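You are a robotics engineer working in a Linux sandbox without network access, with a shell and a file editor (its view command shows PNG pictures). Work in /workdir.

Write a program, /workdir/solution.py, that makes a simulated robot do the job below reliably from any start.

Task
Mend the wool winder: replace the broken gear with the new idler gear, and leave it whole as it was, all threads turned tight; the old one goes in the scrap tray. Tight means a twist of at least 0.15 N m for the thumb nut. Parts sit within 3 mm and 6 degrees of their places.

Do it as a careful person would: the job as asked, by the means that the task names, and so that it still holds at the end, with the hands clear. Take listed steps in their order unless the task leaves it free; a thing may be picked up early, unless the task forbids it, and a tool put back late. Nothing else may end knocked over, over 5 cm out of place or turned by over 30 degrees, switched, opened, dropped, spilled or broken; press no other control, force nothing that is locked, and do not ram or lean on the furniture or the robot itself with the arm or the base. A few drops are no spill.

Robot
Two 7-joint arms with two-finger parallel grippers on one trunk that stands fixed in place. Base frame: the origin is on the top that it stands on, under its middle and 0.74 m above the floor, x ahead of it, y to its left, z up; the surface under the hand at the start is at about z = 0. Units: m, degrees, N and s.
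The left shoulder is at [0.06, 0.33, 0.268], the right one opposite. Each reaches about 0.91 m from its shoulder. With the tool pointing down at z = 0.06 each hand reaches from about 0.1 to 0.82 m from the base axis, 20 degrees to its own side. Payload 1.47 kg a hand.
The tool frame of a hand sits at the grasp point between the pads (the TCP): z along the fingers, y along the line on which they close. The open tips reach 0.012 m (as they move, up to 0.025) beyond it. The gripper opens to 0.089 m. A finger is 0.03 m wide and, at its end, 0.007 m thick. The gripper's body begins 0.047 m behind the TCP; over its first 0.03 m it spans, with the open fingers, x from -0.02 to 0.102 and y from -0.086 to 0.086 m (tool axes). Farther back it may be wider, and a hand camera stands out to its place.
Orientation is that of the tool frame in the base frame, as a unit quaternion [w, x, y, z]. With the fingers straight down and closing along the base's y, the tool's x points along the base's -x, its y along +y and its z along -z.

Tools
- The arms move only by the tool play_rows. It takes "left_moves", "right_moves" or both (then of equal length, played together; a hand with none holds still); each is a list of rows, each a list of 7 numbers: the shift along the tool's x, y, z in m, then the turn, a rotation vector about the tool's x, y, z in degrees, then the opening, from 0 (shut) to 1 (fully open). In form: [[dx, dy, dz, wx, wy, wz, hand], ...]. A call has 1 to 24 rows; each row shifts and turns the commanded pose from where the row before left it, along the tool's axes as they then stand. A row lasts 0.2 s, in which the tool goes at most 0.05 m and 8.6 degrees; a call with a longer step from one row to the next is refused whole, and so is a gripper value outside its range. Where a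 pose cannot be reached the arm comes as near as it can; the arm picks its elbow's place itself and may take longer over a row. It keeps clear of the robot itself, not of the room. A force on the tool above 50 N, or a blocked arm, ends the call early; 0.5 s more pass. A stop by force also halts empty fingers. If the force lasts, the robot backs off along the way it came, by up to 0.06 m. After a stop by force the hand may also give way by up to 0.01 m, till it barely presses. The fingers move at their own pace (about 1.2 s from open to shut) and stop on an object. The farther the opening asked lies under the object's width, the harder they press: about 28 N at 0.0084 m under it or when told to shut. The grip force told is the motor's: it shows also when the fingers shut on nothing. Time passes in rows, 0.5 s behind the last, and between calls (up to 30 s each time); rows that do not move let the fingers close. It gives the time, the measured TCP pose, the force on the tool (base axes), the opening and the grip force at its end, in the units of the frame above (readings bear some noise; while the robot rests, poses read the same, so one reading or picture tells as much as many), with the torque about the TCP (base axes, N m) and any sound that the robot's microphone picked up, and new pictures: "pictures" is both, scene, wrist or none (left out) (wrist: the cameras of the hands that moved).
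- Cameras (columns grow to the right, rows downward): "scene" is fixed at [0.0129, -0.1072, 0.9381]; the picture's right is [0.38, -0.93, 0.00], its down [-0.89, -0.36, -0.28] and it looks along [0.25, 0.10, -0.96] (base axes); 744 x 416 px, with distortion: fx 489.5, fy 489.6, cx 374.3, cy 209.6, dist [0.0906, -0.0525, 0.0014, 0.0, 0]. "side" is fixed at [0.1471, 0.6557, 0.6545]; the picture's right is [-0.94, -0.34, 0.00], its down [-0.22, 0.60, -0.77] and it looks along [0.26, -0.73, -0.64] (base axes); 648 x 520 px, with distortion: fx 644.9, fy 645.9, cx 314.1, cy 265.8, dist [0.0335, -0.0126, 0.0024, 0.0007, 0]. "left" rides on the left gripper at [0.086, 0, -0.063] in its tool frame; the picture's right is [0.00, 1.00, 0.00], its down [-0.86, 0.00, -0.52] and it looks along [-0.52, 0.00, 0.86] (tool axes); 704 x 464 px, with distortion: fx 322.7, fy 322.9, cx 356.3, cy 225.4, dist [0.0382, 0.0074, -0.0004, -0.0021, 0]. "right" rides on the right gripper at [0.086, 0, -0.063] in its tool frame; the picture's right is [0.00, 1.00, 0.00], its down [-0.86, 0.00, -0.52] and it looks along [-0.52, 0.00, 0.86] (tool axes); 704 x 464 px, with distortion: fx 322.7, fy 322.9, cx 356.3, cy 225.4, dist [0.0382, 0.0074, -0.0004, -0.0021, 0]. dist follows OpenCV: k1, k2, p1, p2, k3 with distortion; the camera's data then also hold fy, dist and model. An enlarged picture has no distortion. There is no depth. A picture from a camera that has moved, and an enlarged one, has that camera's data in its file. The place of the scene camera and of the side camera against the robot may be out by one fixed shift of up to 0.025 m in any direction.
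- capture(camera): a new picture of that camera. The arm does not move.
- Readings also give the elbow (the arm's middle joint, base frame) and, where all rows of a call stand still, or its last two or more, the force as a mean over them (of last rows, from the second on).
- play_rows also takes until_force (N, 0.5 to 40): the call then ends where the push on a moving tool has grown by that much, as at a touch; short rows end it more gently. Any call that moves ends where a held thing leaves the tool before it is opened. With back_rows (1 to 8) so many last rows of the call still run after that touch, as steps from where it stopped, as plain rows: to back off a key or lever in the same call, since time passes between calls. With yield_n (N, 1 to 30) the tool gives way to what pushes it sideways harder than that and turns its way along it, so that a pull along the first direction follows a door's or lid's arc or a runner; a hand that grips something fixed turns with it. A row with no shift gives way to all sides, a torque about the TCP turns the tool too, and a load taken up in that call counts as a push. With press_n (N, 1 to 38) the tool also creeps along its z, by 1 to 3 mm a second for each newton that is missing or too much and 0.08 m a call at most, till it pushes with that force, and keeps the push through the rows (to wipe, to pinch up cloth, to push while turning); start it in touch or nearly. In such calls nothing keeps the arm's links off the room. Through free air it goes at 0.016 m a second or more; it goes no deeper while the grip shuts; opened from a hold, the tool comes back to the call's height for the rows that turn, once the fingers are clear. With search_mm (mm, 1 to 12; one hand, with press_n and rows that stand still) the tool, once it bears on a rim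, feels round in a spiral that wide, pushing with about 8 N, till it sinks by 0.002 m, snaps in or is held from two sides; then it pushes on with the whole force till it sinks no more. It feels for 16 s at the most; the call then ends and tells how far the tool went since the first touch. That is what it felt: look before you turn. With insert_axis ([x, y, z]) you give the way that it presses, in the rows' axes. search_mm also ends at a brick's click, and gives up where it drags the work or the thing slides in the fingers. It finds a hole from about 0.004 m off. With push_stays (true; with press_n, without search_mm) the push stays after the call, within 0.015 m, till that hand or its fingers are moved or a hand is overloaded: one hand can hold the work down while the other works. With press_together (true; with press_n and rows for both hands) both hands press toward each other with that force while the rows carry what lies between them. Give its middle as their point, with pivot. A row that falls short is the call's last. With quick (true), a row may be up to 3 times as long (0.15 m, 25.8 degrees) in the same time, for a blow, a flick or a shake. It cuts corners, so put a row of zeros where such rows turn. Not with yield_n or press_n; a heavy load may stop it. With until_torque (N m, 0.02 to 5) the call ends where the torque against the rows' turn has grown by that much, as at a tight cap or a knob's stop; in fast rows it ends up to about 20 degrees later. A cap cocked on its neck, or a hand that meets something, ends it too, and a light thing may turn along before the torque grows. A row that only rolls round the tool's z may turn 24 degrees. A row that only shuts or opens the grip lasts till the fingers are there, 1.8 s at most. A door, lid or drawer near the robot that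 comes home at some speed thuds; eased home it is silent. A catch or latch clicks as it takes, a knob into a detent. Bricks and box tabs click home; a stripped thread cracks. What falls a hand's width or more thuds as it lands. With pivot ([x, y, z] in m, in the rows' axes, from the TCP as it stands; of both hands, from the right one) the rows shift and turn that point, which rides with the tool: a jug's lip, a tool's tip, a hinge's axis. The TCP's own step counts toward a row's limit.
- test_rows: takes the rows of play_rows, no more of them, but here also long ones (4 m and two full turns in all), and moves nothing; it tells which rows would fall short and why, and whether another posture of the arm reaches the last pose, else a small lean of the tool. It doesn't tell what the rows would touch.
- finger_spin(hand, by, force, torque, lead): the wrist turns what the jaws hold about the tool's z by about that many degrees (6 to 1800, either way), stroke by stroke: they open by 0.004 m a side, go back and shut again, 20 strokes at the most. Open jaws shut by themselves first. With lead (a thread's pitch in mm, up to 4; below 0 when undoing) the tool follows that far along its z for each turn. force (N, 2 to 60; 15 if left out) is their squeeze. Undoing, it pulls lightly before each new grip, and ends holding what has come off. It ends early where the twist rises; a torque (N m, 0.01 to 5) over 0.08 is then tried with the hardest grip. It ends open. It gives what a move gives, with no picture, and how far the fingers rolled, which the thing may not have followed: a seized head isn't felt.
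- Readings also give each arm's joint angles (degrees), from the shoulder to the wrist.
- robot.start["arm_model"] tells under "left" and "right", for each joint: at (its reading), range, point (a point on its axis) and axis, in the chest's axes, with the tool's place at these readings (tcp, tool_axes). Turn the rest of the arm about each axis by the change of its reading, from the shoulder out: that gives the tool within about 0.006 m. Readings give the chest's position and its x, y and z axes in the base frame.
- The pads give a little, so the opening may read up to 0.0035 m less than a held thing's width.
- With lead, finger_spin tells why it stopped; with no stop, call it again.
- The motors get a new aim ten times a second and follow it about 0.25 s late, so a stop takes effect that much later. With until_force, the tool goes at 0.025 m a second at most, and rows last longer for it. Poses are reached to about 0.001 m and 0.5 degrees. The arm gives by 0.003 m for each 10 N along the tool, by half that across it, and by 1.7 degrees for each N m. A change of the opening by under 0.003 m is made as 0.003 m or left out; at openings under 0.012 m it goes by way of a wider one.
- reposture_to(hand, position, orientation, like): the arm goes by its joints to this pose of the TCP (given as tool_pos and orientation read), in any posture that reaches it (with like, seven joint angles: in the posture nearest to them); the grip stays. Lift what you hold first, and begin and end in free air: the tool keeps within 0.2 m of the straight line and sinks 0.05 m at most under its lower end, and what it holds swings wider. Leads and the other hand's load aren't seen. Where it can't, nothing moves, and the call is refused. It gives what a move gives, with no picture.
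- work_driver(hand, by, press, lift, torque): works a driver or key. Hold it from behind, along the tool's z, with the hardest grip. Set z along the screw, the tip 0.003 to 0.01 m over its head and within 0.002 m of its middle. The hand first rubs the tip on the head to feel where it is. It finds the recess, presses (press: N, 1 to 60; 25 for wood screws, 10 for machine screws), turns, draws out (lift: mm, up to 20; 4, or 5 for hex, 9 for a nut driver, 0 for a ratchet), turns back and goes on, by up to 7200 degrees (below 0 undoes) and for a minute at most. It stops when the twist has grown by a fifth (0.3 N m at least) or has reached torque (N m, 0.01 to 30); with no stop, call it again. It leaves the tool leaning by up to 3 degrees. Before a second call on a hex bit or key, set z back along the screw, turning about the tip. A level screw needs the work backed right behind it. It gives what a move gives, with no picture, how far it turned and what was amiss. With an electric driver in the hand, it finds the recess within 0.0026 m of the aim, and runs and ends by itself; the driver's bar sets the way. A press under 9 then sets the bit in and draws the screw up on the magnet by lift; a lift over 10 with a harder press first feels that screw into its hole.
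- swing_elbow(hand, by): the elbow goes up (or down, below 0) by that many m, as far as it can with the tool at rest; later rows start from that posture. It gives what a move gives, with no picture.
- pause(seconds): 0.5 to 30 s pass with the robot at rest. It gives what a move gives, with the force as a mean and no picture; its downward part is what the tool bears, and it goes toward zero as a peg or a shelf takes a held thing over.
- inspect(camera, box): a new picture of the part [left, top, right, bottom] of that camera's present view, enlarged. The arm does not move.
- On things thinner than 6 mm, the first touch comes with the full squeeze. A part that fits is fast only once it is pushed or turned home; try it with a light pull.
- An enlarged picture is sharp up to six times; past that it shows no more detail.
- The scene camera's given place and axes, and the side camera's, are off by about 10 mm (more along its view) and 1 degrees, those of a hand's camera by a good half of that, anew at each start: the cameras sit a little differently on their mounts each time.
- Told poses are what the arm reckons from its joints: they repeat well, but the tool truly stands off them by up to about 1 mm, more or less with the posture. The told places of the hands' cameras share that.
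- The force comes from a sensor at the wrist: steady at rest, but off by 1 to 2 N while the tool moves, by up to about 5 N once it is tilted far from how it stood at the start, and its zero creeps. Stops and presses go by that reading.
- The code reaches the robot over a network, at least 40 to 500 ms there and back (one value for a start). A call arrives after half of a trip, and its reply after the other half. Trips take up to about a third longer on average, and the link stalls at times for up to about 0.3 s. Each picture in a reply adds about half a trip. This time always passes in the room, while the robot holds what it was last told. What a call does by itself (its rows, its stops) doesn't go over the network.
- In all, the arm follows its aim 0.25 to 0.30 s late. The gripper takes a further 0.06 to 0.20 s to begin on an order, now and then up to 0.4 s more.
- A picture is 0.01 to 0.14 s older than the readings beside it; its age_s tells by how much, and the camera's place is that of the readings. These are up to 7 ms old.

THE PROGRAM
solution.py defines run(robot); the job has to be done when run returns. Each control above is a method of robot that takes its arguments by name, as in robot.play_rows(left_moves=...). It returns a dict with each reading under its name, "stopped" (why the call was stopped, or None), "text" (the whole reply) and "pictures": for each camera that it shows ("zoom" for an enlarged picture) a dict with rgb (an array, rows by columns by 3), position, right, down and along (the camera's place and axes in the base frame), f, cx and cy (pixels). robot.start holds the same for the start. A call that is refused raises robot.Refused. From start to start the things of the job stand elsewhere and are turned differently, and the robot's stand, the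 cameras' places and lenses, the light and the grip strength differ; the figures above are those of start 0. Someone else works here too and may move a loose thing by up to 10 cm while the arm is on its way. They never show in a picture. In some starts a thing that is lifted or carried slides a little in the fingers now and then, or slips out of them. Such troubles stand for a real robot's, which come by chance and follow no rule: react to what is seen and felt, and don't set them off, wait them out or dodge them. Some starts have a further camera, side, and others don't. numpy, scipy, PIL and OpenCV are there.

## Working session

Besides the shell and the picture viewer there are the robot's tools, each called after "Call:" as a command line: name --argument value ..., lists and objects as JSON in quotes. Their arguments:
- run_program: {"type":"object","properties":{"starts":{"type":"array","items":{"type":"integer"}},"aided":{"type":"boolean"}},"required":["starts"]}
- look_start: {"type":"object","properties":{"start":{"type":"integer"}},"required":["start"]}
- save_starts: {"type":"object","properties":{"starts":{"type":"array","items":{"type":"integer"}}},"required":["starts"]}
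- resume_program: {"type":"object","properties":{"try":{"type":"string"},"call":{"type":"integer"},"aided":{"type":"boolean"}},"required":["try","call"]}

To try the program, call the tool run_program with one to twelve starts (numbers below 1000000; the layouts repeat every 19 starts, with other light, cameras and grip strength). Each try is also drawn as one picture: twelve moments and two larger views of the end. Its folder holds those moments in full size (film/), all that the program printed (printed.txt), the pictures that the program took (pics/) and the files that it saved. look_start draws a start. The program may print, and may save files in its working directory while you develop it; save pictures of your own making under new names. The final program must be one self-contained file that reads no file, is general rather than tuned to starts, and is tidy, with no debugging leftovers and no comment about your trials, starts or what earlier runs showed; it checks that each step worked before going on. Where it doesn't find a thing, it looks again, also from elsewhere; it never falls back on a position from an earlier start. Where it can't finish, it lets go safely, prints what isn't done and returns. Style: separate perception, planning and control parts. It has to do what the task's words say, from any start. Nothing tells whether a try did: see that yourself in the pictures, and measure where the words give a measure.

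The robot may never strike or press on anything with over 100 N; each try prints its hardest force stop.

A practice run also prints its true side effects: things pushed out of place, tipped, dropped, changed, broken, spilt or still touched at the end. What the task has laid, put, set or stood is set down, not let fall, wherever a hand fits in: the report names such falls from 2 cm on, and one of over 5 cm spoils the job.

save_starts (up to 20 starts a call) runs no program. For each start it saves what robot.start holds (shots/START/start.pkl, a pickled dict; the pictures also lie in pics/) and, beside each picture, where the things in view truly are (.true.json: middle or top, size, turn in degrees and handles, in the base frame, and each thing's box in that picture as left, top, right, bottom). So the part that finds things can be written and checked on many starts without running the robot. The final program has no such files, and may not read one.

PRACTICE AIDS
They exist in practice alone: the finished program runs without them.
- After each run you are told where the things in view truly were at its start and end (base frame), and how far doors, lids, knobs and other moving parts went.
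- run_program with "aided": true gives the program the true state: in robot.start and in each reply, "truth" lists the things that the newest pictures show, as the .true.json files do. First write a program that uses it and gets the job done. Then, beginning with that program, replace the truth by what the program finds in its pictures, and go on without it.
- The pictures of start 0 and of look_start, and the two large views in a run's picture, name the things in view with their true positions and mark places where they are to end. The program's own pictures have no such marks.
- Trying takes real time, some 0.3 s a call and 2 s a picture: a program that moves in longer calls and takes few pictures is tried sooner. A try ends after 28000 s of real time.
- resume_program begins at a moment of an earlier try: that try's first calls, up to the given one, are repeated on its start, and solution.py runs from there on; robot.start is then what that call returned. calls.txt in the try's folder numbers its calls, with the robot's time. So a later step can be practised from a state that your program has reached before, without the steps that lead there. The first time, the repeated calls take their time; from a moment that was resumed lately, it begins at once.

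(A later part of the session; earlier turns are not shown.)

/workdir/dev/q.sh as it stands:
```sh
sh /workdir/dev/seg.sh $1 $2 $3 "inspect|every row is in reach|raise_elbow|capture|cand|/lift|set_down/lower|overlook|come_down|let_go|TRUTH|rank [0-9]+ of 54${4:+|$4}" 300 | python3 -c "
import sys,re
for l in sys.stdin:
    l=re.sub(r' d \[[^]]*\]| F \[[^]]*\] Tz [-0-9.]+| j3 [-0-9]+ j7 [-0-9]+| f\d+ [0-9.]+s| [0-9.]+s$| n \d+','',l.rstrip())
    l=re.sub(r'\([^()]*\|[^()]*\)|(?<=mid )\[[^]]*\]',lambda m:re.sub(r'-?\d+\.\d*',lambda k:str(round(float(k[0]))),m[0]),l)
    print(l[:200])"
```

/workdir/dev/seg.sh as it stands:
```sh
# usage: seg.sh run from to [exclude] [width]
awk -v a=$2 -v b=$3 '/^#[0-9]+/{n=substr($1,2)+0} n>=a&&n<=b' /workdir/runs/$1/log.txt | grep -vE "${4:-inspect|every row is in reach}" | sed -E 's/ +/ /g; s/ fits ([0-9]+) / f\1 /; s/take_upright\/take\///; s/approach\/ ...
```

```bash
cd /workdir; cat dev/p6_plan.py
```

```text
# ======================================================================================
# Perception: what stands where on the bench
# ======================================================================================

CHART = Grid((-0.15, -0.75), (0.85, 0.75), 0.003)
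TALL = 0.28                 # the height that is assumed wherever the bench hasn't been seen


def paint(heights, bodies):
    """Raise the chart's heights to the tops of the bodies, each a shape and its pose."""
    layer = np.zeros(CHART.shape, np.float32)
    corners = [carry(T, piece.corners) for shape, T in bodies for piece in shape.pieces]
    for points in sorted(corners, key=lambda points: points[:, 2].max()):
        CHART.fill(layer, points, float(points[:, 2].max()))
    return np.maximum(heights, layer)


def tops_of(things):
    return paint(0, [(thing.shape, thing.pose) for thing in things])


def carve(heights, view, winder):
    """Lower the chart's heights to where the view sees bare bench, or the winder's dark base, past each spot."""
    base = view.covered([(BASE.pieces, winder, 0.003)]) & ~view.tints['pale']
    bare = ((view.tints['bench'] | base) & ~view.covered(view.blockers)).astype(np.uint8)
    bare = cv2.erode(cv2.medianBlur(bare, 3), disc(1)).astype(np.float32)
    for z in np.arange(0, TALL, 0.02):
        plan = CHART.points(z)
        rays = plan - view.eye
        cells = (heights > z) & (np.hypot(rays[..., 0], rays[..., 1]) < -rays[..., 2] * 0.85)
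        pixels = np.full(CHART.shape + (2,), -9.0)
        pixels[cells] = view.project(plan[cells])
        heights[sample(bare, pixels, cv2.BORDER_CONSTANT) > 0.5] = z


def headroom(heights, points):
    """How far the points could sink before one meets the bench or something on it."""
    return float((points[:, 2] - heights[CHART.index(points)]).min())


class Bench:
    """What is known of the winder, its parts, the tray and the clutter around them."""

    def __init__(self):
        self.winder = Thing('winder', FRAME, 'any', 360)
        self.tray = Thing('scrap tray', TRAY, 'pale', 90)
        self.parts = make_parts()
        for part in self.parts[:-1]:
            self.note(part, seated=True)
        self.clutter = np.full(CHART.shape, TALL, np.float32)
        self.bad_spots = []                            # where putting a part down has failed

    def note(self, part, seated):
        """Record that the part has come onto its seat, or off it."""
        part.seated, part.pose = seated, None
        if self.winder.pose is not None:
            part.last_seen = flat(self.winder.pose @ part.seat)
        fitted = [part for part in self.parts if part.seated]
        red = [Placed(part.tinted, part.seat) for part in fitted if part.tint == 'red']
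        self.winder.shape = winder_with(fitted)
        self.winder.tint, self.winder.tinted = ('red', Shape(*red)) if red else ('any', self.winder.shape)

    def chart(self, views):
        """Chart the clutter: whatever the views show that is neither bare bench nor a known thing."""
        explained = (self.clutter >= TALL) & (cv2.dilate(paint(0, self.bodies()), disc(4)) > 0)
        for view in views:
            carve(self.clutter, view, self.winder.pose)
        self.clutter *= cv2.morphologyEx(((self.clutter > 0) & ~explained).astype(np.uint8), cv2.MORPH_OPEN, disc(1))

    def things(self, but=None):
        return [thing for thing in [self.winder, self.tray] + self.parts if thing.pose is not None and thing is not but]

    def bodies(self, but=None):
        return [(TRUNK, np.eye(4))] + [(thing.shape, thing.pose) for thing in self.things(but)]

    def heights(self, margin=0.0, but=None):
        """The height of what stands within the margin of each cell."""
        return cv2.dilate(paint(self.clutter, self.bodies(but)), disc(margin / CHART.cell))

    def was_bare(self, T):
        """Whether the spot was seen free of clutter."""
        return self.clutter[CHART.index(T[:3, 3])] == 0

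    def least_match(self, thing, T):
        """How well the thing has to match there. Clutter may pass for it, and for a pale thing so may glare."""
        return 0.55 if self.was_bare(T) and thing.tint != 'pale' else thing.likeness

    def is_credible(self, part, T, view):
        """Whether the part can truly lie at T, neither in mid air nor merely outlined on paper."""
        if headroom(self.heights(0.006, but=part), carry(T, part.shape.skin)) > 0.03:
            return False
        return part.tint != 'pale' or stands_out(view, part, T, self.bodies(but=part))

    def levels(self, part, T):
        """The heights at which a part that is seen at T may truly lie."""
        tops = cv2.dilate(tops_of(self.things(but=part)), disc(8))
        return np.arange(0, min(tops[CHART.index(carry(T, part.shape.middle))], 0.06) + 0.008, 0.016)

    def stands_alone(self, part, T):
        return not self.heights(0.006, but=part)[CHART.index(carry(T, part.shape.skin))].any()

    def settled(self, part, T, eye):
        """A pose as seen from the eye, corrected so that the part rests on what is under it.

        Narrow rims, and other parts, which it may have pushed away, count only where that fits its height better."""
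        if self.on_shaft(part, T):
            return T
        skin, things = carry(T, part.shape.skin), self.things(but=part)
        gaps = []
        for supports, inset in product((things, [thing for thing in things if thing not in self.parts]), (0, 2)):
            tops = cv2.erode(tops_of(supports), disc(inset))[CHART.index(skin)]
            gaps.append((skin[:, 2] - tops * (tops < skin[:, 2] + 0.015)).min())
        gap = min(gaps, key=abs)
        return slid(T, eye, -gap) if gap < 0.02 else T

    def at_rest(self, part, T, view):
        """A freely fitted pose made to rest on something: level, unless the view shows that it leans on a thing."""
        if lean(T) < 20:
            level, others = self.settled(part, levelled(T), view.eye), self.bodies(but=part)
            upright_fit = fit_shape([view], part.shape, level, RESTING, NEAR, others)
            if upright_fit.score > fit_shape([view], part.shape, T, LOOSE, (), others).score - 0.08:
                return level_at(upright_fit.pose, view.eye, level[2, 3])
            if lean(T) < 4 or self.stands_alone(part, T):
                return level
        return self.settled(part, T, view.eye)

    def on_shaft(self, thing, T):
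        if thing not in self.parts:
            return False
        off = inverse(self.winder.pose @ thing.seat) @ T
        return np.linalg.norm(flat(off)) < 0.005 and lean(off) < 12 and off[2, 3] > -0.008

    def neighbours(self, part):
        """The other loose things close by, the nearest first."""
        def apart(other):
            middles = [carry(thing.pose, thing.shape.middle)[:2] for thing in (part, other)]
            return distance(*middles) - part.shape.radius - other.shape.radius

        loose = [other for other in self.things(but=part) if other is not self.winder]
        return sorted((other for other in loose if apart(other) < 0.05), key=apart)

    def in_tray(self, part):
        if part.pose is None or self.tray.pose is None:
            return False
        middle = carry(inverse(self.tray.pose) @ part.pose, part.shape.middle)
        return np.abs(middle[:2]).max() < 0.03 and middle[2] < 0.018


# ======================================================================================
# Planning: grasps, places to put things, and routes
# ======================================================================================

Choice = namedtuple('Choice', 'hand pose opening penalty detail', defaults=(0.0, None))    # one pose for one tool
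Grasp = namedtuple('Grasp', 'pinch side pitch', defaults=(-1, 0))

SPARE_OPENING = 0.016       # how much wider than a part the fingers are as they come down on it,
RELEASE = 0.009             # and as they let it go
TIP_GAP = 0.0015            # how far fingertips stay above what a part lies on
PAD_HALF_WIDTH = 0.016
AJAR = 0.036                # the least opening through which the camera sees what lies ahead of the fingers
HOVER = 0.06
DRAG_COST = 45
MARGIN_COSTS = ((0.018, 0), (0.012, 1), (0.006, 2), (0.003, 3), (0, 7))     # the less room, the worse


def tool_for(part, T, grasp):
    """The tool's pose for the grasp of the part at T, its fingertips no lower than the part; None if there is none."""
    pinch, side, pitch = grasp
    centre = T @ pinch.frame
    across = side * centre[:3, 1]
    if abs(across[2]) > 0.45:
        return None
    if abs(across[2]) < 0.12 and lean(T) > 0.01:
        across = unit(across * [1, 1, 0])
    down = unit(across * across[2] - UP)
    axes = pose(centre[:3, 3], np.column_stack([np.cross(across, down), across, down])) @ turn('y', pitch)
    tips = axes @ pose((0, 0, pinch.depth))
    slope = tips[2, 0]
    sunk = (part.shape.bottom(T) + TIP_GAP - tips[2, 3]
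            + PAD_HALF_WIDTH * abs(slope) + (pinch.width / 2 + SPARE_OPENING) * abs(across[2]))
    aside = np.clip(sunk / max(abs(slope), 1e-6), 0, 0.01) * np.sign(slope) * (pitch != 0)
    back = max(0.0, sunk - aside * slope) / -tips[2, 2]
    return tips @ pose((aside, 0, -back - fingertip(pinch.width))) if back < 0.8 * pinch.depth else None


def usual_grip(part):
    return tool_for(part, np.eye(4), Grasp(part.pinches[0]))


def best_rest(part, pinch, hold):
    """How a part that is held so is best put on a level top: the cost, and its pose over the origin as it is let go.

    It may be let go leaning, as far as it rights itself. If it can't be stood up at once, it is put on its side."""
    stances = [(turn(pinch.frame[:3, 1], share * part.steady), abs(share)) for share in (0, 0.5, -0.5, 1, -1)]
    stances += [(turn('y', angle) @ inverse(pinch.frame), None) for angle in (90, 180, 270)]
    best = np.inf, None
    for stance, risk in stances:
        stance = part.shape.grounded(stance)
        tool = stance @ inverse(hold)
        if slant(tool) < 66:
            drop = max(0.0, TIP_GAP - fingers(pinch.width).bottom(tool), 0.013 - HOUSING.bottom(tool))
            cost = (lean(stance) / 5 if risk is None else 1.5 * risk) + drop / 0.003 + slant(tool) / 30
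            if drop < 0.015 and cost < best[0]:
                best = cost, raised(stance, drop)
    return best


def ways_to_take(part, T):
    """The grasps of a part at T, each with its cost and tool pose. The cheapest let it be fitted at once."""
    ways = []
    for pinch, side, pitch in product(part.pinches, (-1, 1), (0, 15, -15, 28, -28, 38, -38, 48, -48, 58, -58)):
        grasp = Grasp(pinch, side, pitch)
        tool = tool_for(part, T, grasp)
        if tool is not None and HOUSING.bottom(tool) > 0.012:
            cost = best_rest(part, pinch, inverse(tool) @ T)[0] + slant(tool) / 30 + 2 * (slant(tool) > 12)
            if part.period == 360:
                cost += 2 * (pinch is not part.pinches[0]) + (side > 0)
            ways.append((cost, tool, grasp))
    return sorted(ways, key=lambda way: way[0])


def snag_cost(part, tool):
    """How much the tool's pose is like those in which getting at the part has failed."""
    return sum(8 * (abs(snag[:3, 1] @ tool[:3, 1]) > 0.75) + 3 * (swing(snag, tool) < 14)
               for snag in part.snags if distance(flat(snag), flat(tool)) < 0.04)


def grasp_choices(bench, hands, part):
    """The ways to pick the loose part up, and nothing else with it; the first hand is preferred."""
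    heights = bench.heights(but=part)
    return [Choice(hand, tool, grasp.pinch.width + SPARE_OPENING, cost + snag_cost(part, tool) + 3 * order, grasp)
            for cost, tool, grasp in ways_to_take(part, part.pose) for order, hand in enumerate(hands)
            if headroom(heights, carry(tool, jaws(grasp.pinch.width).skin)) > 0]


def way_out(bench, part):
    """The level shift that gives a part that is hemmed in the most room."""
    skin = carry(raised(part.pose, 0.003), part.shape.skin)
    solid, *near = (bench.heights(margin, but=part) for margin in (0, 0.009, 0.018, 0.027))

    def overlap(heights, shift):
        return np.mean(skin[:, 2] < heights[CHART.index(skin + shift)])

    def cost(shift):
        return (10 * max(overlap(solid, shift * share) for share in (0.25, 0.5, 0.75, 1))
                + sum(overlap(heights, shift) for heights in near) + 2 * np.linalg.norm(shift))

    shifts = [turn('z', yaw)[:3, 0] * length for yaw in range(0, 360, 15) for length in (0.015, 0.03, 0.05)]
    return min(shifts, key=cost)


def drag_choices(bench, hands, part):
    """The ways to set shut fingertips on top of the part and draw it into the open; any fair grasp is better."""
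    skin = carry(part.pose, part.shape.skin)
    crest = skin[skin[:, 2] > skin[:, 2].max() - 0.002]
    top = np.append(crest[:, :2].mean(axis=0), crest[:, 2].max())
    heights, shift, choices = bench.heights(but=part), way_out(bench, part), []
    for yaw, (pitch, aside) in product(range(0, 360, 20), ((0, 0), (0, 10), (0, -10), (25, 15), (45, 15), (-25, -15))):
        tool = pointing_down(top, yaw, pitch) @ pose((aside * MM, 0, -fingertip(0)))
        stations = [carry(tool, gripper_skin(0)) + shift * share for share in (0.5, 1)]
        if headroom(heights, np.vstack(stations + [carry(backed(tool, HOVER), gripper_skin(AJAR))])) > 0:
            cost = DRAG_COST + abs(aside) / 5 + abs(pitch) / 15 + snag_cost(part, tool)
            choices += [Choice(hand, tool, 0.0, cost + 3 * order, shift) for order, hand in enumerate(hands)]
    return choices


def spot_choices(bench, hand, worker):
    """The ways to put the held part down clear of everything and of the work to come, handy for the worker."""
    part = hand.load
    _, rest = best_rest(part, hand.pinch, hand.hold)
    if rest is None:
        return []
    sites = [carry(bench.winder.pose, (x * MM, 0, 0))[:2] for x in (SPINDLE_X, 0, DRIVE_X, 100)]
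    sites += [flat(thing.pose) for thing in bench.things(but=bench.winder)] + bench.bad_spots
    plan = CHART.points(0.0)
    from_work = np.min([np.linalg.norm(plan[..., :2] - site, axis=2) for site in sites], axis=0)
    from_any, from_tall = (ndimage.distance_transform_edt(bench.heights() <= z) * CHART.cell for z in (0, 0.14))
    room = np.minimum(from_any, from_work - (0.11 if part.shape.corners[:, 2].max() > 0.05 else 0.05))
    places = plan[::4, ::4][room[::4, ::4] > 0.015]
    effort = np.array([distance(place[:2], flat(bench.winder.pose)) / 0.1 + worker.strain_over(place[:2])
                       + (hand is not worker) * min(hand.strain_over(place[:2]), 5) for place in places])
    effort += np.maximum(0, 0.17 - from_tall[CHART.index(places)]) / 0.04
    bearings = np.degrees(np.arctan2(*(places - worker.shoulder).T[1::-1]))
    lying = lean(rest) > 45
    next_ways = ways_to_take(part, rest if lying else part.shape.grounded(levelled(rest)))[:12]
    choices = []
    for yaw in range(0, 360, 45):
        spin = twist(hand.tool) - twist(rest @ inverse(hand.hold)) + yaw
        stance = turn('z', spin) @ rest
        spare = room[CHART.index(places[:, None] + carry(stance, part.shape.skin[::7]))].min(axis=1)
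        later = np.min([cost + (wrap(twist(tool) + spin - bearings - 180) / 130) ** 4 for cost, tool, _ in next_ways],
                       axis=0, initial=50)
        cost = effort + later + abs(wrap(yaw)) / 180 - np.minimum(spare, 0.13 if lying else 0.045) / 0.012
        cost[spare < 0.008] = np.inf
        choices += [Choice(hand, shifted(stance, places[i]) @ inverse(hand.hold), hand.pinch.width + RELEASE, cost[i])
                    for i in np.argsort(cost)[:120]]
    return choices


def tray_choices(bench, hand):
    """The ways to put the held gear in the tray: flat, or aslant if the tray is too near to the shoulder for that."""
    tray = bench.tray.pose
    hinge = np.cross(UP, unit([*(flat(tray) - hand.shoulder[:2]), 0]))
    choices = []
    for angle, yaw in product((0, 8, 15, 22), range(0, 360, 15)):
        gear = shifted(hand.load.shape.grounded(turn(hinge, angle) @ turn('z', yaw)), [*flat(tray), TRAY_FLOOR])
        choices.append(Choice(hand, gear @ inverse(hand.hold), hand.pinch.width + RELEASE, angle / 5))
    return choices


def seat_choices(bench, hand):
    """The ways to put the held part on its seat; the camera is best over the crank's end of the winder."""
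    winder = bench.winder.pose
    choices = []
    for seat in hand.load.twins(hand.load.seat):
        tool = winder @ seat @ inverse(hand.hold)
        askew = abs(wrap(twist(tool) - heading(winder) - 180))
        choices.append(Choice(hand, tool, hand.pinch.width + RELEASE, askew / 3, seat))
    return choices


@cache
def gripper_skin(opening):
    return np.vstack([fingers(opening).skin, HOUSING.skin])


def rank(bench, choices, but=None):
    """Those of the choices that leave the gripper room, the best first."""
    charts = [(bench.heights(margin, but), cost) for margin, cost in MARGIN_COSTS]
    ranked = []
    for choice in choices:
        cost = choice.penalty + choice.hand.strain(choice.pose)
        if cost < np.inf and HOUSING.bottom(choice.pose) > 0.012:
            points = carry(choice.pose, gripper_skin(round(choice.opening, 3)))
            ranked.append((cost + next((c for heights, c in charts if headroom(heights, points) > 0), np.inf), choice))
    return [choice for cost, choice in sorted(ranked, key=lambda pair: pair[0]) if cost < np.inf]


def alike(a, b):
    return a.hand is b.hand and distance(a.pose[:3, 3], b.pose[:3, 3]) < 0.04 and swing(a.pose, b.pose) < 14


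def plan_routes(bench, hand, goal):
    """Ways to the goal, the lowest first. Each lists its corners: straight up, across on the level, straight down."""
    start = hand.tool
    skin = gripper_skin(round(max(hand.width, hand.opening), 3))
    if hand.load:
        skin = np.vstack([skin, carry(hand.hold, hand.load.shape.skin)])
    heights = bench.heights(margin=0.009)
    level = max(start[2, 3], goal[2, 3])
    first, last = (raised(T, level - T[2, 3]) for T in (start, goal))
    across = np.cross(UP, unit(last[:3, 3] - first[:3, 3]))
    halfway = hand.trail(first, last, count=2)[0]
    detours = [[], [pose(first[:3, 3], last[:3, :3])], [pose(last[:3, 3], first[:3, :3])]]
    detours += [[shifted(halfway, across * side)] for side in (0.08, -0.08, 0.16, -0.16)]
    routes = []
    for detour in detours:
        corners = [first] + detour + [last]
        legs = list(zip(corners, corners[1:]))
        poses = [T for a, b in legs for T in hand.trail(a, b, step=0.01, sweep=5)]
        rise = max(0.0, 0.008 - min(headroom(heights, carry(T, skin)) for T in poses))
        cost = rise + 0.2 * sum(distance(flat(a), flat(b)) for a, b in legs) + 0.005 * len(detour)
        if level + rise < 0.5 and all(abs(hand.wrist_turn(T)) < 172 for T in detour):
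            routes.append((cost, [raised(T, rise) for T in corners] + [goal]))
    return [route for _, route in sorted(routes, key=lambda pair: pair[0])]
```

```bash
cd /workdir; cat dev/p8_crew.py; grep -n "=== step" runs/066_start1021/log.txt
```

```text
# ======================================================================================
# Control: the two hands as a crew that travels over the bench and looks for things
# ======================================================================================

LOOKOUTS = [(0.25, 0.0), (0.2, 0.18), (0.24, -0.28), (0.42, 0.14), (0.4, -0.2), (0.14, 0.08), (0.14, -0.12),
            (0.3, 0.34), (0.3, -0.42)]


class Crew:
    """The right hand works on the winder; the left one fetches what the right one can't reach."""

    def __init__(self, robot, bench):
        self.link, self.bench = Link(robot), bench
        self.worker, self.helper = self.hands = Hand(self.link, 'right'), Hand(self.link, 'left')
        self.uncharted = []                            # wide views that aren't in the chart yet
        self.wrists = cycle((100, -60, 20))

    # ---- getting about

    def travel(self, hand, goal, *beyond):
        """Take the hand to the goal if it can get there, and on through the poses beyond; tell whether it went."""
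        for route in plan_routes(self.bench, hand, goal)[:3]:
            if hand.reaches(*route, *beyond):
                hand.go(*route, leeway=0.009)
                hand.raise_elbow()
                return True
        return False

    def park(self, hand):
        if distance(hand.tool[:3, 3], hand.rest[:3, 3]) > 0.02 and not self.travel(hand, hand.rest):
            hand.reposture(hand.rest)

    def approach(self, choices, hover, what, but=None):
        """Bring a hand to a hover over the best of the choices that it can reach; gives that choice."""
        missed = []
        for choice in rank(self.bench, choices, but):
            hand = choice.hand
            if sum(other.hand is hand for other in missed) < 10 and not any(alike(choice, other) for other in missed):
                self.park(self.helper if hand is self.worker else self.worker)
                if not hand.load:
                    hand.opening = choice.opening
                if self.travel(hand, (raised if hand.load else backed)(choice.pose, hover), choice.pose):
                    return choice
                missed.append(choice)
        for hand in {choice.hand for choice in missed}:
            hand.reposture(hand.rest)
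        raise OutOfReach(f'no hand can get at {what}')

    def overlook(self, place, wrist, hands):
        """A wide view from high over the place, and the hand that took it."""
        point = np.array([*place, 0.0])
        choices = [Choice(hand, hand.viewpoint(point, hand.facing(point, wrist + off), pitch, 0.46), FULL_OPENING,
                          abs(off) / 40 + abs(pitch - 22) / 10 + 3 * (hand is self.helper))
                   for hand, off, pitch in product(hands, range(-160, 161, 40), (22, 8, 36))]
        hand = self.approach(choices, 0, 'the lookout').hand
        self.uncharted.append(hand.look())
        return hand, self.uncharted[-1]

    # ---- the first look round

    def survey(self):
        """Find the winder, the tray and the new gear, and chart the rest."""
        self.helper.reposture(self.helper.rest)
        self.worker.reposture(pointing_down((0.33, -0.1, CLEAR_HEIGHT), -30))
        self._find_winder()
        self.calibrate(self.worker)
        wanted = [self.bench.tray, self.bench.parts[-1]]
        for place in LOOKOUTS[1:3]:
            hand, view = self.overlook(place, 100, [self.worker])
            for thing in wanted:
                if thing.pose is None:
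                    self.spot(hand, thing, view, place, 0.3)
        for thing in wanted:
            if thing.pose is None:
                self.find(thing)
        self.update_chart()

    def _find_winder(self):
        winder, wrist = self.bench.winder, next(self.wrists)
        for place in LOOKOUTS[:5]:
            _, view = self.overlook(place, wrist, [self.worker])
            T = recognise(view, winder, Search(view, winder, []).candidates(place, 0.3, 3), [], UNCALIBRATED, FAR)
            if T is not None:
                winder.pose = upright(*flat(T), 0, heading(T))
                return
        raise Setback("the winder isn't in sight")

    def calibrate(self, hand):
        """Learn the true place of the hand's camera from views of the winder from all sides."""
        winder, views = self.bench.winder, []
        middle = carry(winder.pose, (0, 0, 0.04))
        for wrist in (125, 35, -50, -125):
            choices = [Choice(hand, hand.viewpoint(middle, hand.facing(middle, wrist + off), pitch, 0.4 + pitch / 700),
                              FULL_OPENING, abs(off) / 10 + pitch / 3)
                       for off, pitch in product((0, 20, -20), (0, 10, 20, 30))]
            self.approach(choices, 0, 'a view of the winder')
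            views.append(hand.look())
        T = fit_mount(views, winder, self.bench.things(but=winder))
        if T is None:
            raise Setback(f"the {hand.side} camera's views of the winder don't agree")
        hand.calibrated = True
        if hand is self.worker:
            winder.pose = T
            self.uncharted += views

    def update_chart(self):
        self.bench.chart(self.uncharted)
        self.uncharted = []

    # ---- finding one thing

    def identify(self, hand, thing, guess):
        """Look closely whether the thing lies near that pose, a part any way up; its pose, or None."""
        bench, others = self.bench, self.bench.bodies(but=thing)
        least = bench.least_match(thing, guess)
        view = hand.look(surroundings(thing, guess, 0.03))
        if thing not in bench.parts:
            return recognise(view, thing, [guess], others, ON_TOP, FAR[2:], least=least)
        tumbles = Search(view, thing, bench.things(but=thing)).tumbles(carry(guess, thing.shape.middle)[:2])
        guesses = [slid(T, view.eye, z) for T in tumbles for z in bench.levels(thing, T)]
        T = recognise(view, thing, guesses, others, LOOSE, FAR[3:] + NEAR[3:], least=least)
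        if T is None:
            return None
        T = bench.at_rest(thing, T, view)
        return T if bench.is_credible(thing, T, view) else None

    def spot(self, hand, thing, view, place, span):
        """Search the view for the thing, within the span round the place; tell whether it is found."""
        guesses = Search(view, thing, self.bench.things(but=thing)).candidates(place, span, 6)
        for guess in sorted(guesses, key=self.bench.was_bare, reverse=True)[:3]:
            thing.pose = self.identify(hand, thing, guess)
            if thing.pose is not None:
                return True
        return False

    def find(self, thing):
        """Look for a lost thing, first where it was last seen, then all over the bench; gives the hand that sees it."""
        near = LOOKOUTS[0] if thing.last_seen is None else thing.last_seen
        for place in [near, near] + sorted(LOOKOUTS, key=lambda place: distance(place, near)):
            try:
                hand, view = self.overlook(place, next(self.wrists), self.hands)
            except OutOfReach:
                continue
            if not hand.calibrated:
                self.calibrate(hand)
                hand, view = self.overlook(place, 100, [hand])
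            if self.spot(hand, thing, view, place, 0.25):
                return hand
        raise Setback(f"the {thing.name} isn't in sight")

    def locate(self, thing):
        """Find the thing if it is lost, and look again at what lies round it, which its fall may have pushed."""
        if thing.pose is None:
            hand = self.find(thing)
            for other in self.bench.neighbours(thing):
                T = other.pose
                if not self.confirm(hand, other, T) and other.pose is None:
                    other.pose = T
            self.update_chart()

    def measure(self, view, thing, T):
        """The pose of a loose thing that should lie at T; None if the view doesn't show it near there."""
        bench = self.bench
        standing = lean(T) < 0.01 and not bench.on_shaft(thing, T)
        least = GOOD_MATCH if standing and thing.shape is NUT else FAIR_MATCH       # it looks much alike upside down
        seen = recognise(view, thing, [T], bench.bodies(but=thing), RESTING if standing else LOOSE, FAR[2:3] + NEAR,
                         least=least)
        if seen is None:
            return None
        if standing and abs(seen[2, 3] - T[2, 3]) < 0.004:
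            return level_at(seen, view.eye, T[2, 3])
        return bench.at_rest(thing, seen, view)

    def confirm(self, hand, thing, T):
        """Measure a loose thing from close by, or search round about; tell whether it lies at T as thought."""
        thing.last_seen = flat(T)
        thing.pose = self.measure(hand.look(surroundings(thing, T, 0.012)), thing, T)
        if thing.pose is None and not self.spot(hand, thing, hand.look(), flat(T), 0.13):
            return False
        thing.pose = thing.nearest_twin(thing.pose, T)
        return much_the_same(thing.pose, T)

    def between_fingers(self, hand, part, T):
        """The pose of the part round which the open fingers have come down. In their shadow its tint may have to do."""
        view = hand.look(surroundings(part, T, 0.012))
        seen = self.measure(view, part, T)
        if seen is not None and much_the_same(seen, T):
            return seen
        if tint_share(view, part, T) < 0.7:
            raise Setback(f'the {part.name} was moved')
        return T

    # ---- looking at the work in hand

    def _view_of_seat(self, part):
        seat = self.bench.winder.pose @ part.seat
        return self.worker.look(np.vstack([surroundings(part, seat, 0.01), carry(seat, ring(0.062, 0, 8))]))

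    def sight_winder(self, part):
        """The winder's pose as the working hand sees it from where it is, over the part's seat."""
        winder, view = self.bench.winder, self._view_of_seat(part)
        guesses = [winder.pose] + [shifted(winder.pose, shift) for shift in ring(0.0035, 0, 8)]
        fit = max((fit_shape([view], winder.shape, guess, STANDING_FAST, NEAR[1:]) for guess in guesses),
                  key=lambda fit: fit.score)
        if fit.score < FAIR_MATCH:
            raise Setback("the winder doesn't look as it should")
        return fit.pose

    def sight_load(self, hand):
        """Measure how the held part sits in the fingers, in which it may have slid or swung; tell whether it shows."""
        part, tool = hand.load, hand.tool
        T = tool @ hand.hold
        view = hand.look(surroundings(part, T, 0.01), at_load=True)
        pivot = T @ hand.pinch.frame
        guesses = [raised(T, -slide * MM) for slide in (0, 4, -4, 8, 12, 16)]
        guesses += [raised(pivot, -2 * MM) @ turn('y', side * angle) @ inverse(hand.pinch.frame)
                    for angle in range(10, 101, 15) for side in (1, -1)]
        T = recognise(view, part, guesses, [], IN_FINGERS, axes=tool[:3, :3])
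        if T is not None:
            hand.hold = inverse(tool) @ T
        return T is not None

    def shows_seated(self, part, seat):
        """Whether the part, just let go, is seen on its seat, and turned as it should be."""
        T = part.pose = recognise(self._view_of_seat(part), part, [seat], self.bench.bodies(), ON_SEAT, NEAR[1:])
        return T is not None and distance(T[:3, 3], seat[:3, 3]) < 0.003 and (part.period < 360 or swing(T, seat) < 4)
1:=== step 0 look over the bench call 0 real 0 cpu 0
58:=== step 1 take off the cone call 32 real 86 cpu 5
76:=== step 2 take off the crank call 46 real 133 cpu 7
93:=== step 3 take off the thumb nut call 59 real 185 cpu 9
161:=== step 4 take off the bridge plate call 123 real 472 cpu 11
179:=== step 5 put the broken gear in the scrap tray call 137 real 529 cpu 12
201:=== step 6 fit the new gear call 153 real 579 cpu 13
```

```bash
cd /workdir; sh dev/q.sh 066_start1021 153 300 | head -150
```

```text
 rec broken gear OK (227 -228 4 | 0 0 -30) score 0.81 tint 0.56
=== step 6 fit the new gear call 153 real 579 cpu 13
 rank 25 of 220 ('r (121 25 28 | 0 -15 -160) pen 3.0 str 0.0', (-1, -15))
#155 358s fit/pick_up/go r (122 26 88 | 0 -15 -160) w 65.5/0
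 rec new gear OK (123 26 0 | 0 0 10) score 0.89 tint 0.71
 rec new gear OK (123 26 1 | 0 0 10) score 0.91 tint 0.75
#159 364s fit/pick_up/grasp/close_on/set_opening r (118 25 28 | 0 -15 -160) w 48.8/28
 rank 111 of 960 ('r (122 28 28 | 0 -15 -160) pen 1.7 str 0.0', '')
#162 369s fit/take_upright/set_down/go r (122 29 68 | 0 -15 -160) w 48.8/28
 rec new gear OK (127 31 0 | 0 0 10) score 0.89 tint 0.69
 rank 30 of 218 ('r (123 30 28 | 0 -15 -160) pen 3.0 str 0.0', (-1, -15))
#169 382s fit/pick_up/go r (122 30 88 | 0 -15 -160) w 64.8/0
 rec new gear OK (127 31 0 | 0 0 10) score 0.89 tint 0.69
 rec new gear OK (126 32 1 | 0 0 10) score 0.91 tint 0.76
#173 388s fit/pick_up/grasp/close_on/set_opening r (123 30 28 | 0 -15 -159) w 48.8/28
 rank 113 of 960 ('r (123 17 28 | 0 -15 -159) pen 1.5 str 0.0', '')
#176 393s fit/take_upright/set_down/go r (122 18 68 | 0 -15 -159) w 48.8/28
 rec new gear OK (127 19 0 | 0 0 11) score 0.89 tint 0.70
 rank 25 of 196 ('r (123 18 28 | 0 -15 -159) pen 3.0 str 0.0', (-1, -15))
#183 405s fit/pick_up/go r (123 18 88 | 0 -15 -159) w 64.8/0
 rec new gear OK (127 19 0 | 0 0 11) score 0.89 tint 0.69
 rec new gear OK (127 19 0 | 0 0 11) score 0.91 tint 0.74
#187 412s fit/pick_up/grasp/close_on/set_opening r (123 17 28 | 0 -15 -159) w 48.8/28
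 rank 114 of 960 ('r (122 17 28 | 0 -15 -159) pen 1.5 str 0.0', '')
#190 416s fit/take_upright/set_down/go r (123 17 67 | 0 -15 -159) w 48.8/28
 rec new gear OK (127 20 0 | 0 0 11) score 0.89 tint 0.69
 rank 23 of 202 ('r (123 18 28 | 0 -15 -159) pen 3.0 str 0.0', (-1, -15))
#197 428s fit/pick_up/go r (123 18 88 | 0 -15 -159) w 64.8/0
 rec new gear OK (127 20 0 | 0 0 11) score 0.89 tint 0.69
 rec new gear OK (127 19 0 | 0 0 11) score 0.92 tint 0.75
#201 435s fit/pick_up/grasp/close_on/set_opening r (123 18 28 | 0 -15 -159) w 48.8/28
 rank 108 of 960 ('r (122 17 28 | 0 -15 -159) pen 1.5 str 0.0', '')
#204 439s fit/take_upright/set_down/go r (123 17 69 | 0 -15 -159) w 48.8/28
 rec new gear OK (127 18 0 | 0 0 11) score 0.89 tint 0.69
 rank 25 of 202 ('r (123 17 28 | 0 -15 -159) pen 3.0 str 0.0', (-1, -15))
#211 452s fit/pick_up/go r (122 17 88 | 0 -15 -159) w 64.8/0
 rec new gear OK (127 19 0 | 0 0 11) score 0.89 tint 0.69
 rec new gear OK (126 18 0 | 0 0 11) score 0.91 tint 0.76
#215 458s fit/pick_up/grasp/close_on/set_opening r (123 17 28 | 0 -15 -159) w 48.8/28
 rank 110 of 960 ('r (123 17 28 | 0 -15 -159) pen 1.5 str 0.0', '')
#218 462s fit/take_upright/set_down/go r (123 17 68 | 0 -15 -159) w 48.8/28
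 rec new gear OK (127 19 0 | 0 0 11) score 0.90 tint 0.70
PRINT Setback: the new gear can't be stood up.
 rank 23 of 202 ('r (123 17 28 | 0 -15 -159) pen 3.0 str 0.0', (-1, -15))
#226 478s fit/pick_up/go r (122 17 88 | 0 -15 -159) w 64.8/0
 rec new gear OK (126 19 0 | 0 0 11) score 0.89 tint 0.70
 rec new gear OK (126 19 0 | 0 0 11) score 0.91 tint 0.75
#230 485s fit/pick_up/grasp/close_on/set_opening r (122 18 28 | 0 -15 -159) w 48.8/28
 rank 114 of 960 ('r (123 17 28 | 0 -15 -159) pen 1.5 str 0.0', '')
#233 489s fit/take_upright/set_down/go r (123 17 68 | 0 -15 -159) w 48.8/28
 rec new gear OK (126 18 0 | 0 0 11) score 0.89 tint 0.70
 rank 25 of 212 ('r (122 16 28 | 0 -15 -159) pen 3.0 str 0.0', (-1, -15))
#240 502s fit/pick_up/go r (121 16 88 | 0 -15 -159) w 64.8/0
 rec new gear OK (126 18 0 | 0 0 11) score 0.89 tint 0.69
 rec new gear OK (126 17 0 | 0 0 11) score 0.91 tint 0.75
#244 508s fit/pick_up/grasp/close_on/set_opening r (122 16 28 | 0 -15 -158) w 48.8/28
 rank 113 of 960 ('r (123 92 28 | 0 -15 156) pen 3.1 str 0.2', '')
#247 514s fit/take_upright/set_down/go r (123 92 68 | 0 -15 157) w 48.8/28
 rec new gear OK (127 90 0 | 0 0 -34) score 0.89 tint 0.69
 rank 164 of 312 ('r (122 90 28 | 0 15 -4) pen 3.0 str 0.2', (1, 15))
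#255 532s fit/pick_up/go r (123 92 99 | 0 9 -47) w 64.8/0
#256 534s fit/pick_up/go r (123 92 88 | 0 15 -4) w 64.8/0
 rec new gear OK (128 90 0 | 0 0 -34) score 0.92 tint 0.62
 rec new gear OK (128 89 1 | 0 0 -34) score 0.82 tint 0.68
#260 541s fit/pick_up/grasp/close_on/set_opening r (124 90 28 | 0 15 -4) w 48.8/28
 rank 79 of 960 ('r (122 66 28 | 0 15 -4) pen 2.3 str 0.2', '')
#263 546s fit/take_upright/set_down/go r (123 67 68 | 0 15 -4) w 48.8/28
 rec new gear OK (126 66 0 | 0 0 -34) score 0.92 tint 0.61
 rank 99 of 294 ('r (121 67 28 | 0 15 -4) pen 3.0 str 0.2', (1, 15))
#270 558s fit/pick_up/go r (121 67 88 | 0 15 -4) w 64.8/0
 rec new gear OK (126 67 0 | 0 0 -34) score 0.92 tint 0.61
 rec new gear OK (125 66 1 | 0 0 -34) score 0.83 tint 0.68
#274 565s fit/pick_up/grasp/close_on/set_opening r (122 67 28 | 0 15 -3) w 48.8/28
 rank 78 of 960 ('r (122 78 28 | 0 15 -3) pen 2.5 str 0.2', '')
#277 570s fit/take_upright/set_down/go r (122 79 68 | 0 15 -3) w 48.8/28
 rec new gear OK (126 78 0 | 0 0 -34) score 0.92 tint 0.62
 rank 103 of 252 ('r (122 79 28 | 0 15 -4) pen 3.0 str 0.2', (1, 15))
#284 583s fit/pick_up/go r (122 78 88 | 0 15 -3) w 64.8/0
 rec new gear OK (126 78 0 | 0 0 -34) score 0.91 tint 0.61
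 rec new gear OK (126 78 1 | 0 0 -34) score 0.83 tint 0.69
#288 589s fit/pick_up/grasp/close_on/set_opening r (121 78 28 | 0 15 -4) w 48.8/28
 rank 80 of 960 ('r (121 78 28 | 0 15 -4) pen 2.5 str 0.2', '')
#291 594s fit/take_upright/set_down/go r (121 79 68 | 0 15 -4) w 48.8/28
 rec new gear OK (126 79 0 | 0 0 -34) score 0.92 tint 0.61
PRINT Setback: the new gear can't be stood up.
 rank 83 of 242 ('r (121 79 28 | 0 15 -4) pen 3.0 str 0.2', (1, 15))
#299 610s fit/pick_up/go r (122 79 87 | 0 15 -3) w 64.8/0
 rec new gear OK (126 79 0 | 0 0 -34) score 0.92 tint 0.62
```

```bash
cd /workdir; cat dev/p7_control.py
```

```text
# ======================================================================================
# Control: one hand's moves, its touch and its camera
# ======================================================================================

class Setback(Exception):
    """A step didn't work out; it may be tried again."""


class OutOfReach(Setback):
    """No hand can get to any of the poses that would do."""


class Link:
    """The robot, and its newest readings."""

    def __init__(self, robot):
        self.robot, self.reply = robot, robot.start

    def ask(self, control, **arguments):
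        try:
            return getattr(self.robot, control)(**arguments)
        except self.robot.Refused as refusal:
            raise Setback(f'the robot refused {control}: {refusal}') from None

    def act(self, control, **arguments):
        self.reply = self.ask(control, **arguments)
        return self.reply

    def heard(self, sound):
        return any('heard' in line and sound in line for line in self.reply['text'].splitlines())


MOST_ROWS, STEP, SWEEP = 24, 0.04, 8.4                 # rows in a call; shift and turn in a row
WRIST_RANGE = 160
CLEAR_HEIGHT = 0.40
SQUEEZE = 0.010                                        # how far under a thing's width the fingers are told to go
STIFFNESS = np.array([6700.0, 6700.0, 3300.0])         # of the arm, in N/m


class Hand:
    def __init__(self, link, side):
        self.link, self.side = link, side
        self.outward = 1 if side == 'left' else -1
        start = link.robot.start
        self.shoulder = np.add(start['arm_model'][side]['point'][1], start['chest position'])
        self.mount = Mount()
        self.lens = View(start['pictures'][side], self.mount)
        self.camera = inverse(self.tool) @ self.lens.told
        self.calibrated = False
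        self.opening = self.width
        self.zero = np.zeros(6)
        self.load = None                               # the part in the fingers,
        self.pinch = None                              # where they have it,
        self.hold = None                               # and its pose in the tool's frame
        self.held_width = None

    # ---- readings

    def read(self, name):
        return self.link.reply[f'{self.side}_{name}']

    @property
    def tool(self):
        w, x, y, z = self.read('orientation')
        return pose(self.read('tool_pos'), Rotation.from_quat([x, y, z, w]).as_matrix())

    @property
    def width(self):
        return self.read('grip_width')

    @property
    def wrench(self):
        """Force and torque on the tool since it was last tared."""
        return np.concatenate([self.read('ft_force'), self.read('torque')]) - self.zero

    def tare(self):
        self.zero = self.zero + self.wrench

    # ---- reach

    def _wrist(self, T):
        return T[:3, 3] - 0.15 * T[:3, 2] - self.shoulder

    def _bearing(self, T):
        x, y, _ = self._wrist(T)
        return np.degrees(np.arctan2(y, x))

    def wrist_turn(self, T):
        """About how far the last joint stands from the middle of its range at that pose."""
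        return wrap(twist(T) - self._bearing(T) - 180)

    def strain(self, T):
        """How awkward the pose is for the arm: 0 at ease, without end if out of the question."""
        arm = self._wrist(T)[:2]
        span, wrist = np.hypot(*arm), abs(self.wrist_turn(T))
        if wrist > WRIST_RANGE or not 0.17 < span < 0.68:
            return np.inf
        from_trunk = np.hypot(*(self.shoulder[:2] + arm * np.clip(-self.shoulder[:2] @ arm / span ** 2, 0, 1)))
        gripper = np.array([self.shoulder[:2] + arm, flat(T @ self.camera)])
        from_other_arm = np.hypot(*(gripper - self.shoulder[:2] * [1, -1]).T).min()
        return ((wrist / WRIST_RANGE) ** 4 + max(0, 0.27 - span, span - 0.58) / 0.04
                + max(0, 0.12 - from_trunk) / 0.006 + max(0, 0.23 - from_other_arm) / 0.015)

    def facing(self, point, wrist):
        """The tool's yaw over the point with the last joint about so far from the middle of its range."""
        return -self.outward * wrist - self.wrist_turn(pointing_down(point, 0))

    def strain_over(self, place):
        point = (*place, 0.0)
        return self.strain(pointing_down(point, self.facing(point, 90)))

    def reaches(self, *goals):
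        """Whether the arm can go through these poses."""
        legs = list(zip((self.tool,) + goals, goals))
        stride = max(1.0, sum(len(self.trail(a, b)) for a, b in legs) / (MOST_ROWS - len(legs)))
        poses = [self.tool] + [T for a, b in legs for T in self.trail(a, b, STEP * stride, SWEEP * stride)]
        reply = self.link.ask('test_rows', **{f'{self.side}_moves': self.rows_along(poses)})
        return 'every row is in reach' in reply['text']

    # ---- rows

    def trail(self, start, goal, step=STEP, sweep=SWEEP, count=None):
        """Evenly spaced poses after start up to goal; the wrist turns the way that its range allows."""
        spin = self.wrist_turn(goal) - self.wrist_turn(start) + wrap(self._bearing(goal) - self._bearing(start))
        if abs(wrap(spin)) < 25:
            spin = wrap(spin)
        rest = difference(start, pose(goal[:3, 3], (turn('z', -spin) @ goal)[:3, :3]))
        count = count or int(np.ceil(max(np.linalg.norm(rest[:3]) / step,
                                         (abs(spin) + np.linalg.norm(rest[3:])) / sweep, 1)))
        return [nudged(nudged(start, rest * share), [0, 0, 0, 0, 0, spin * share])
                for share in np.arange(1, count + 1) / count]

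    def row(self, step=(0,) * 6):
        return [float(v) for v in step] + [float(np.clip(self.opening / FULL_OPENING, 0, 1))]

    def still(self, count=2):
        return [self.row()] * count

    def rows_along(self, poses):
        return [self.row(difference(np.eye(4), inverse(a) @ b)) for a, b in zip(poses, poses[1:])]

    def rows_to(self, *goals, step=STEP):
        """Rows from the measured pose through the goals, with a halt at each."""
        rows, here = [], self.tool
        for goal in goals:
            change = difference(here, goal)
            if goal is goals[-1] or np.linalg.norm(change[:3]) > 0.002 or np.linalg.norm(change[3:]) > 1:
                rows += self.rows_along([here] + self.trail(here, goal, step)) + self.still(1)
                here = goal
        return rows

    def rows_by(self, shift, step=STEP):
        """Rows that shift the commanded pose, in base axes."""
        count = max(1, int(np.ceil(np.linalg.norm(shift) / step)))
        return [self.row([*(self.tool[:3, :3].T @ shift / count), 0, 0, 0]) for _ in range(count)]

    def rows_rolling(self, degrees, step=23):
        count = max(1, int(np.ceil(abs(degrees) / step)))
        return [self.row([0, 0, 0, 0, 0, degrees / count])] * count

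    def rows_opening(self, opening):
        self.opening = min(opening, FULL_OPENING)
        return self.still(1)

    # ---- moves

    def play(self, rows, **options):
        """Play the rows as far as the arm reaches; tell whether something stopped them. A lost load is a setback."""
        for first in range(0, len(rows), MOST_ROWS):
            reply = self.link.act('play_rows', **{f'{self.side}_moves': rows[first:first + MOST_ROWS]}, **options)
            if self.load:
                self._check_load()
            if reply['stopped'] or 'out of reach' in reply['text']:
                break
        return bool(reply['stopped'])

    def _check_load(self):
        """The opening tells whether the part is still there, and how far a tapered one has slid."""
        narrowed = self.held_width - self.width
        if narrowed > 0.005:
            raise Setback(f'the {self.forget_load().name} slipped out of the fingers')
        if self.pinch.taper and abs(narrowed) > 0.0005:
            self.hold = self.hold @ pose(-self.pinch.frame[:3, 2] * narrowed / self.pinch.taper)
            self.held_width = self.width

    def go(self, *goals, step=STEP, leeway=0.004, **options):
        """Move through free air to the last of the goals."""
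        if self.play(self.rows_to(*goals, step=step), **options):
            raise Setback(f'the {self.side} hand was stopped: {self.link.reply["stopped"]}')
        miss = difference(self.tool, goals[-1])
        if np.linalg.norm(miss[:3]) > leeway or np.linalg.norm(miss[3:]) > 3:
            raise Setback(f'the {self.side} hand fell short of its goal')

    def lift(self, height, force, step=0.005):
        """Rise by that height unless something resists with that force; tell whether the way was free."""
        return not self.play(self.rows_by(UP * height, step) + self.still(1), until_force=force)

    def feel_down(self, height, beyond=0.005):
        """Sink until the tool meets something, or so far beyond the height; gives how far above that it ends."""
        for _ in range(3):
            self.play(self.rows_by(UP * (height - beyond - self.tool[2, 3]), 0.0012), until_force=3.5)
            if self.tool[2, 3] < height + 0.002:
                break
        return self.tool[2, 3] - height

    def relax(self):
        """Move until the tool bears next to no force."""
        for _ in range(4):
            give = self.wrench[:3] / STIFFNESS
            if np.linalg.norm(give) < 0.0008:
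                break
            self.play(self.rows_by(give) + self.still())

    def reposture(self, goal):
        """Rise, and go to a high pose with the elbow up and the wrist unwound."""
        self.play(self.rows_by(UP * max(0.0, CLEAR_HEIGHT - self.tool[2, 3])))
        x, y, z, w = Rotation.from_matrix(goal[:3, :3]).as_quat()
        like = [-self.outward * self._bearing(goal), -25, 0, 115, 0, 95, self.outward * self.wrist_turn(goal)]
        self.link.act('reposture_to', hand=self.side, position=goal[:3, 3].tolist(), orientation=[w, x, y, z],
                      like=like)

    def raise_elbow(self):
        """Bring the elbow back up, if it has drifted to a side."""
        elbow, wrist = self.read('elbow') - self.shoulder, self._wrist(self.tool)
        if abs(np.cross(UP, unit(wrist * [1, 1, 0])) @ elbow) > 0.07:
            self.link.act('swing_elbow', hand=self.side, by=0.1)

    @property
    def rest(self):
        return pointing_down((0.27, 0.52 * self.outward, CLEAR_HEIGHT), 180)

    # ---- the fingers

    def set_opening(self, opening):
        self.play(self.rows_opening(opening))

    def close_on(self, part, pinch, T):
        """Shut the fingers on the part, which lies at T; they bring it to their middle."""
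        self.set_opening(pinch.width - 2 * SQUEEZE)
        if not -0.005 < self.width - pinch.width < 0.0018 + 0.012 * pinch.taper:
            raise Setback(f"the fingers didn't close on the {part.name}")
        self.load, self.pinch, self.held_width = part, pinch, self.width
        self.hold = inverse(self.tool) @ T
        self.hold[1, 3] -= (self.hold @ pinch.frame)[1, 3]

    @property
    def holds_upright(self):
        return slant(inverse(self.hold)) < 12

    def forget_load(self):
        part, self.load = self.load, None
        part.last_seen = flat(self.tool @ self.hold)
        return part

    def let_go(self):
        """Open the fingers and draw them up."""
        if self.load:
            self.forget_load()
        if self.opening < self.width - 0.002:
            self.play(self.rows_opening(self.width + RELEASE) + self.still(1))
        away = difference(self.tool, backed(self.tool, 0.06))[:3]
        if self.play(self.rows_by(away, 0.005) + self.still(1), until_force=6):
            raise Setback(f'the {self.side} hand is caught')

    # ---- the camera

    def viewpoint(self, point, yaw, pitch, distance):
        """The tool pose from which the camera looks at the point."""
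        T = pointing_down((0, 0, 0), yaw, pitch)
        camera = T @ self.camera
        return shifted(T, point - distance * camera[:3, 2] - camera[:3, 3])

    def look(self, points=None, at_load=False):
        """A new view, enlarged to the points if any are given."""
        if points is None:
            picture = self.link.ask('capture', camera=self.side)['pictures'][self.side]
        else:
            self.lens.told = self.tool @ self.camera
            size = self.lens.size
            pixels = np.clip(self.lens.project(points), 0, size)
            half = size * np.clip((np.ptp(pixels, axis=0) / size).max() * 1.15, 1 / 6, 1) / 2
            middle = np.clip((pixels.min(axis=0) + pixels.max(axis=0)) / 2, half, size - half)
            corners = [int(round(v)) for v in (*(middle - half), *(middle + half))]
            picture = self.link.ask('inspect', camera=self.side, box=corners)['pictures']['zoom']
        blockers = [(fingers(round(self.width, 3)).pieces, self.tool, 0.0 if at_load else 0.001)]
        if self.load and not at_load:
            blockers.append((self.load.shape.pieces, self.tool @ self.hold, 0.004))
        return View(picture, self.mount, blockers)
```

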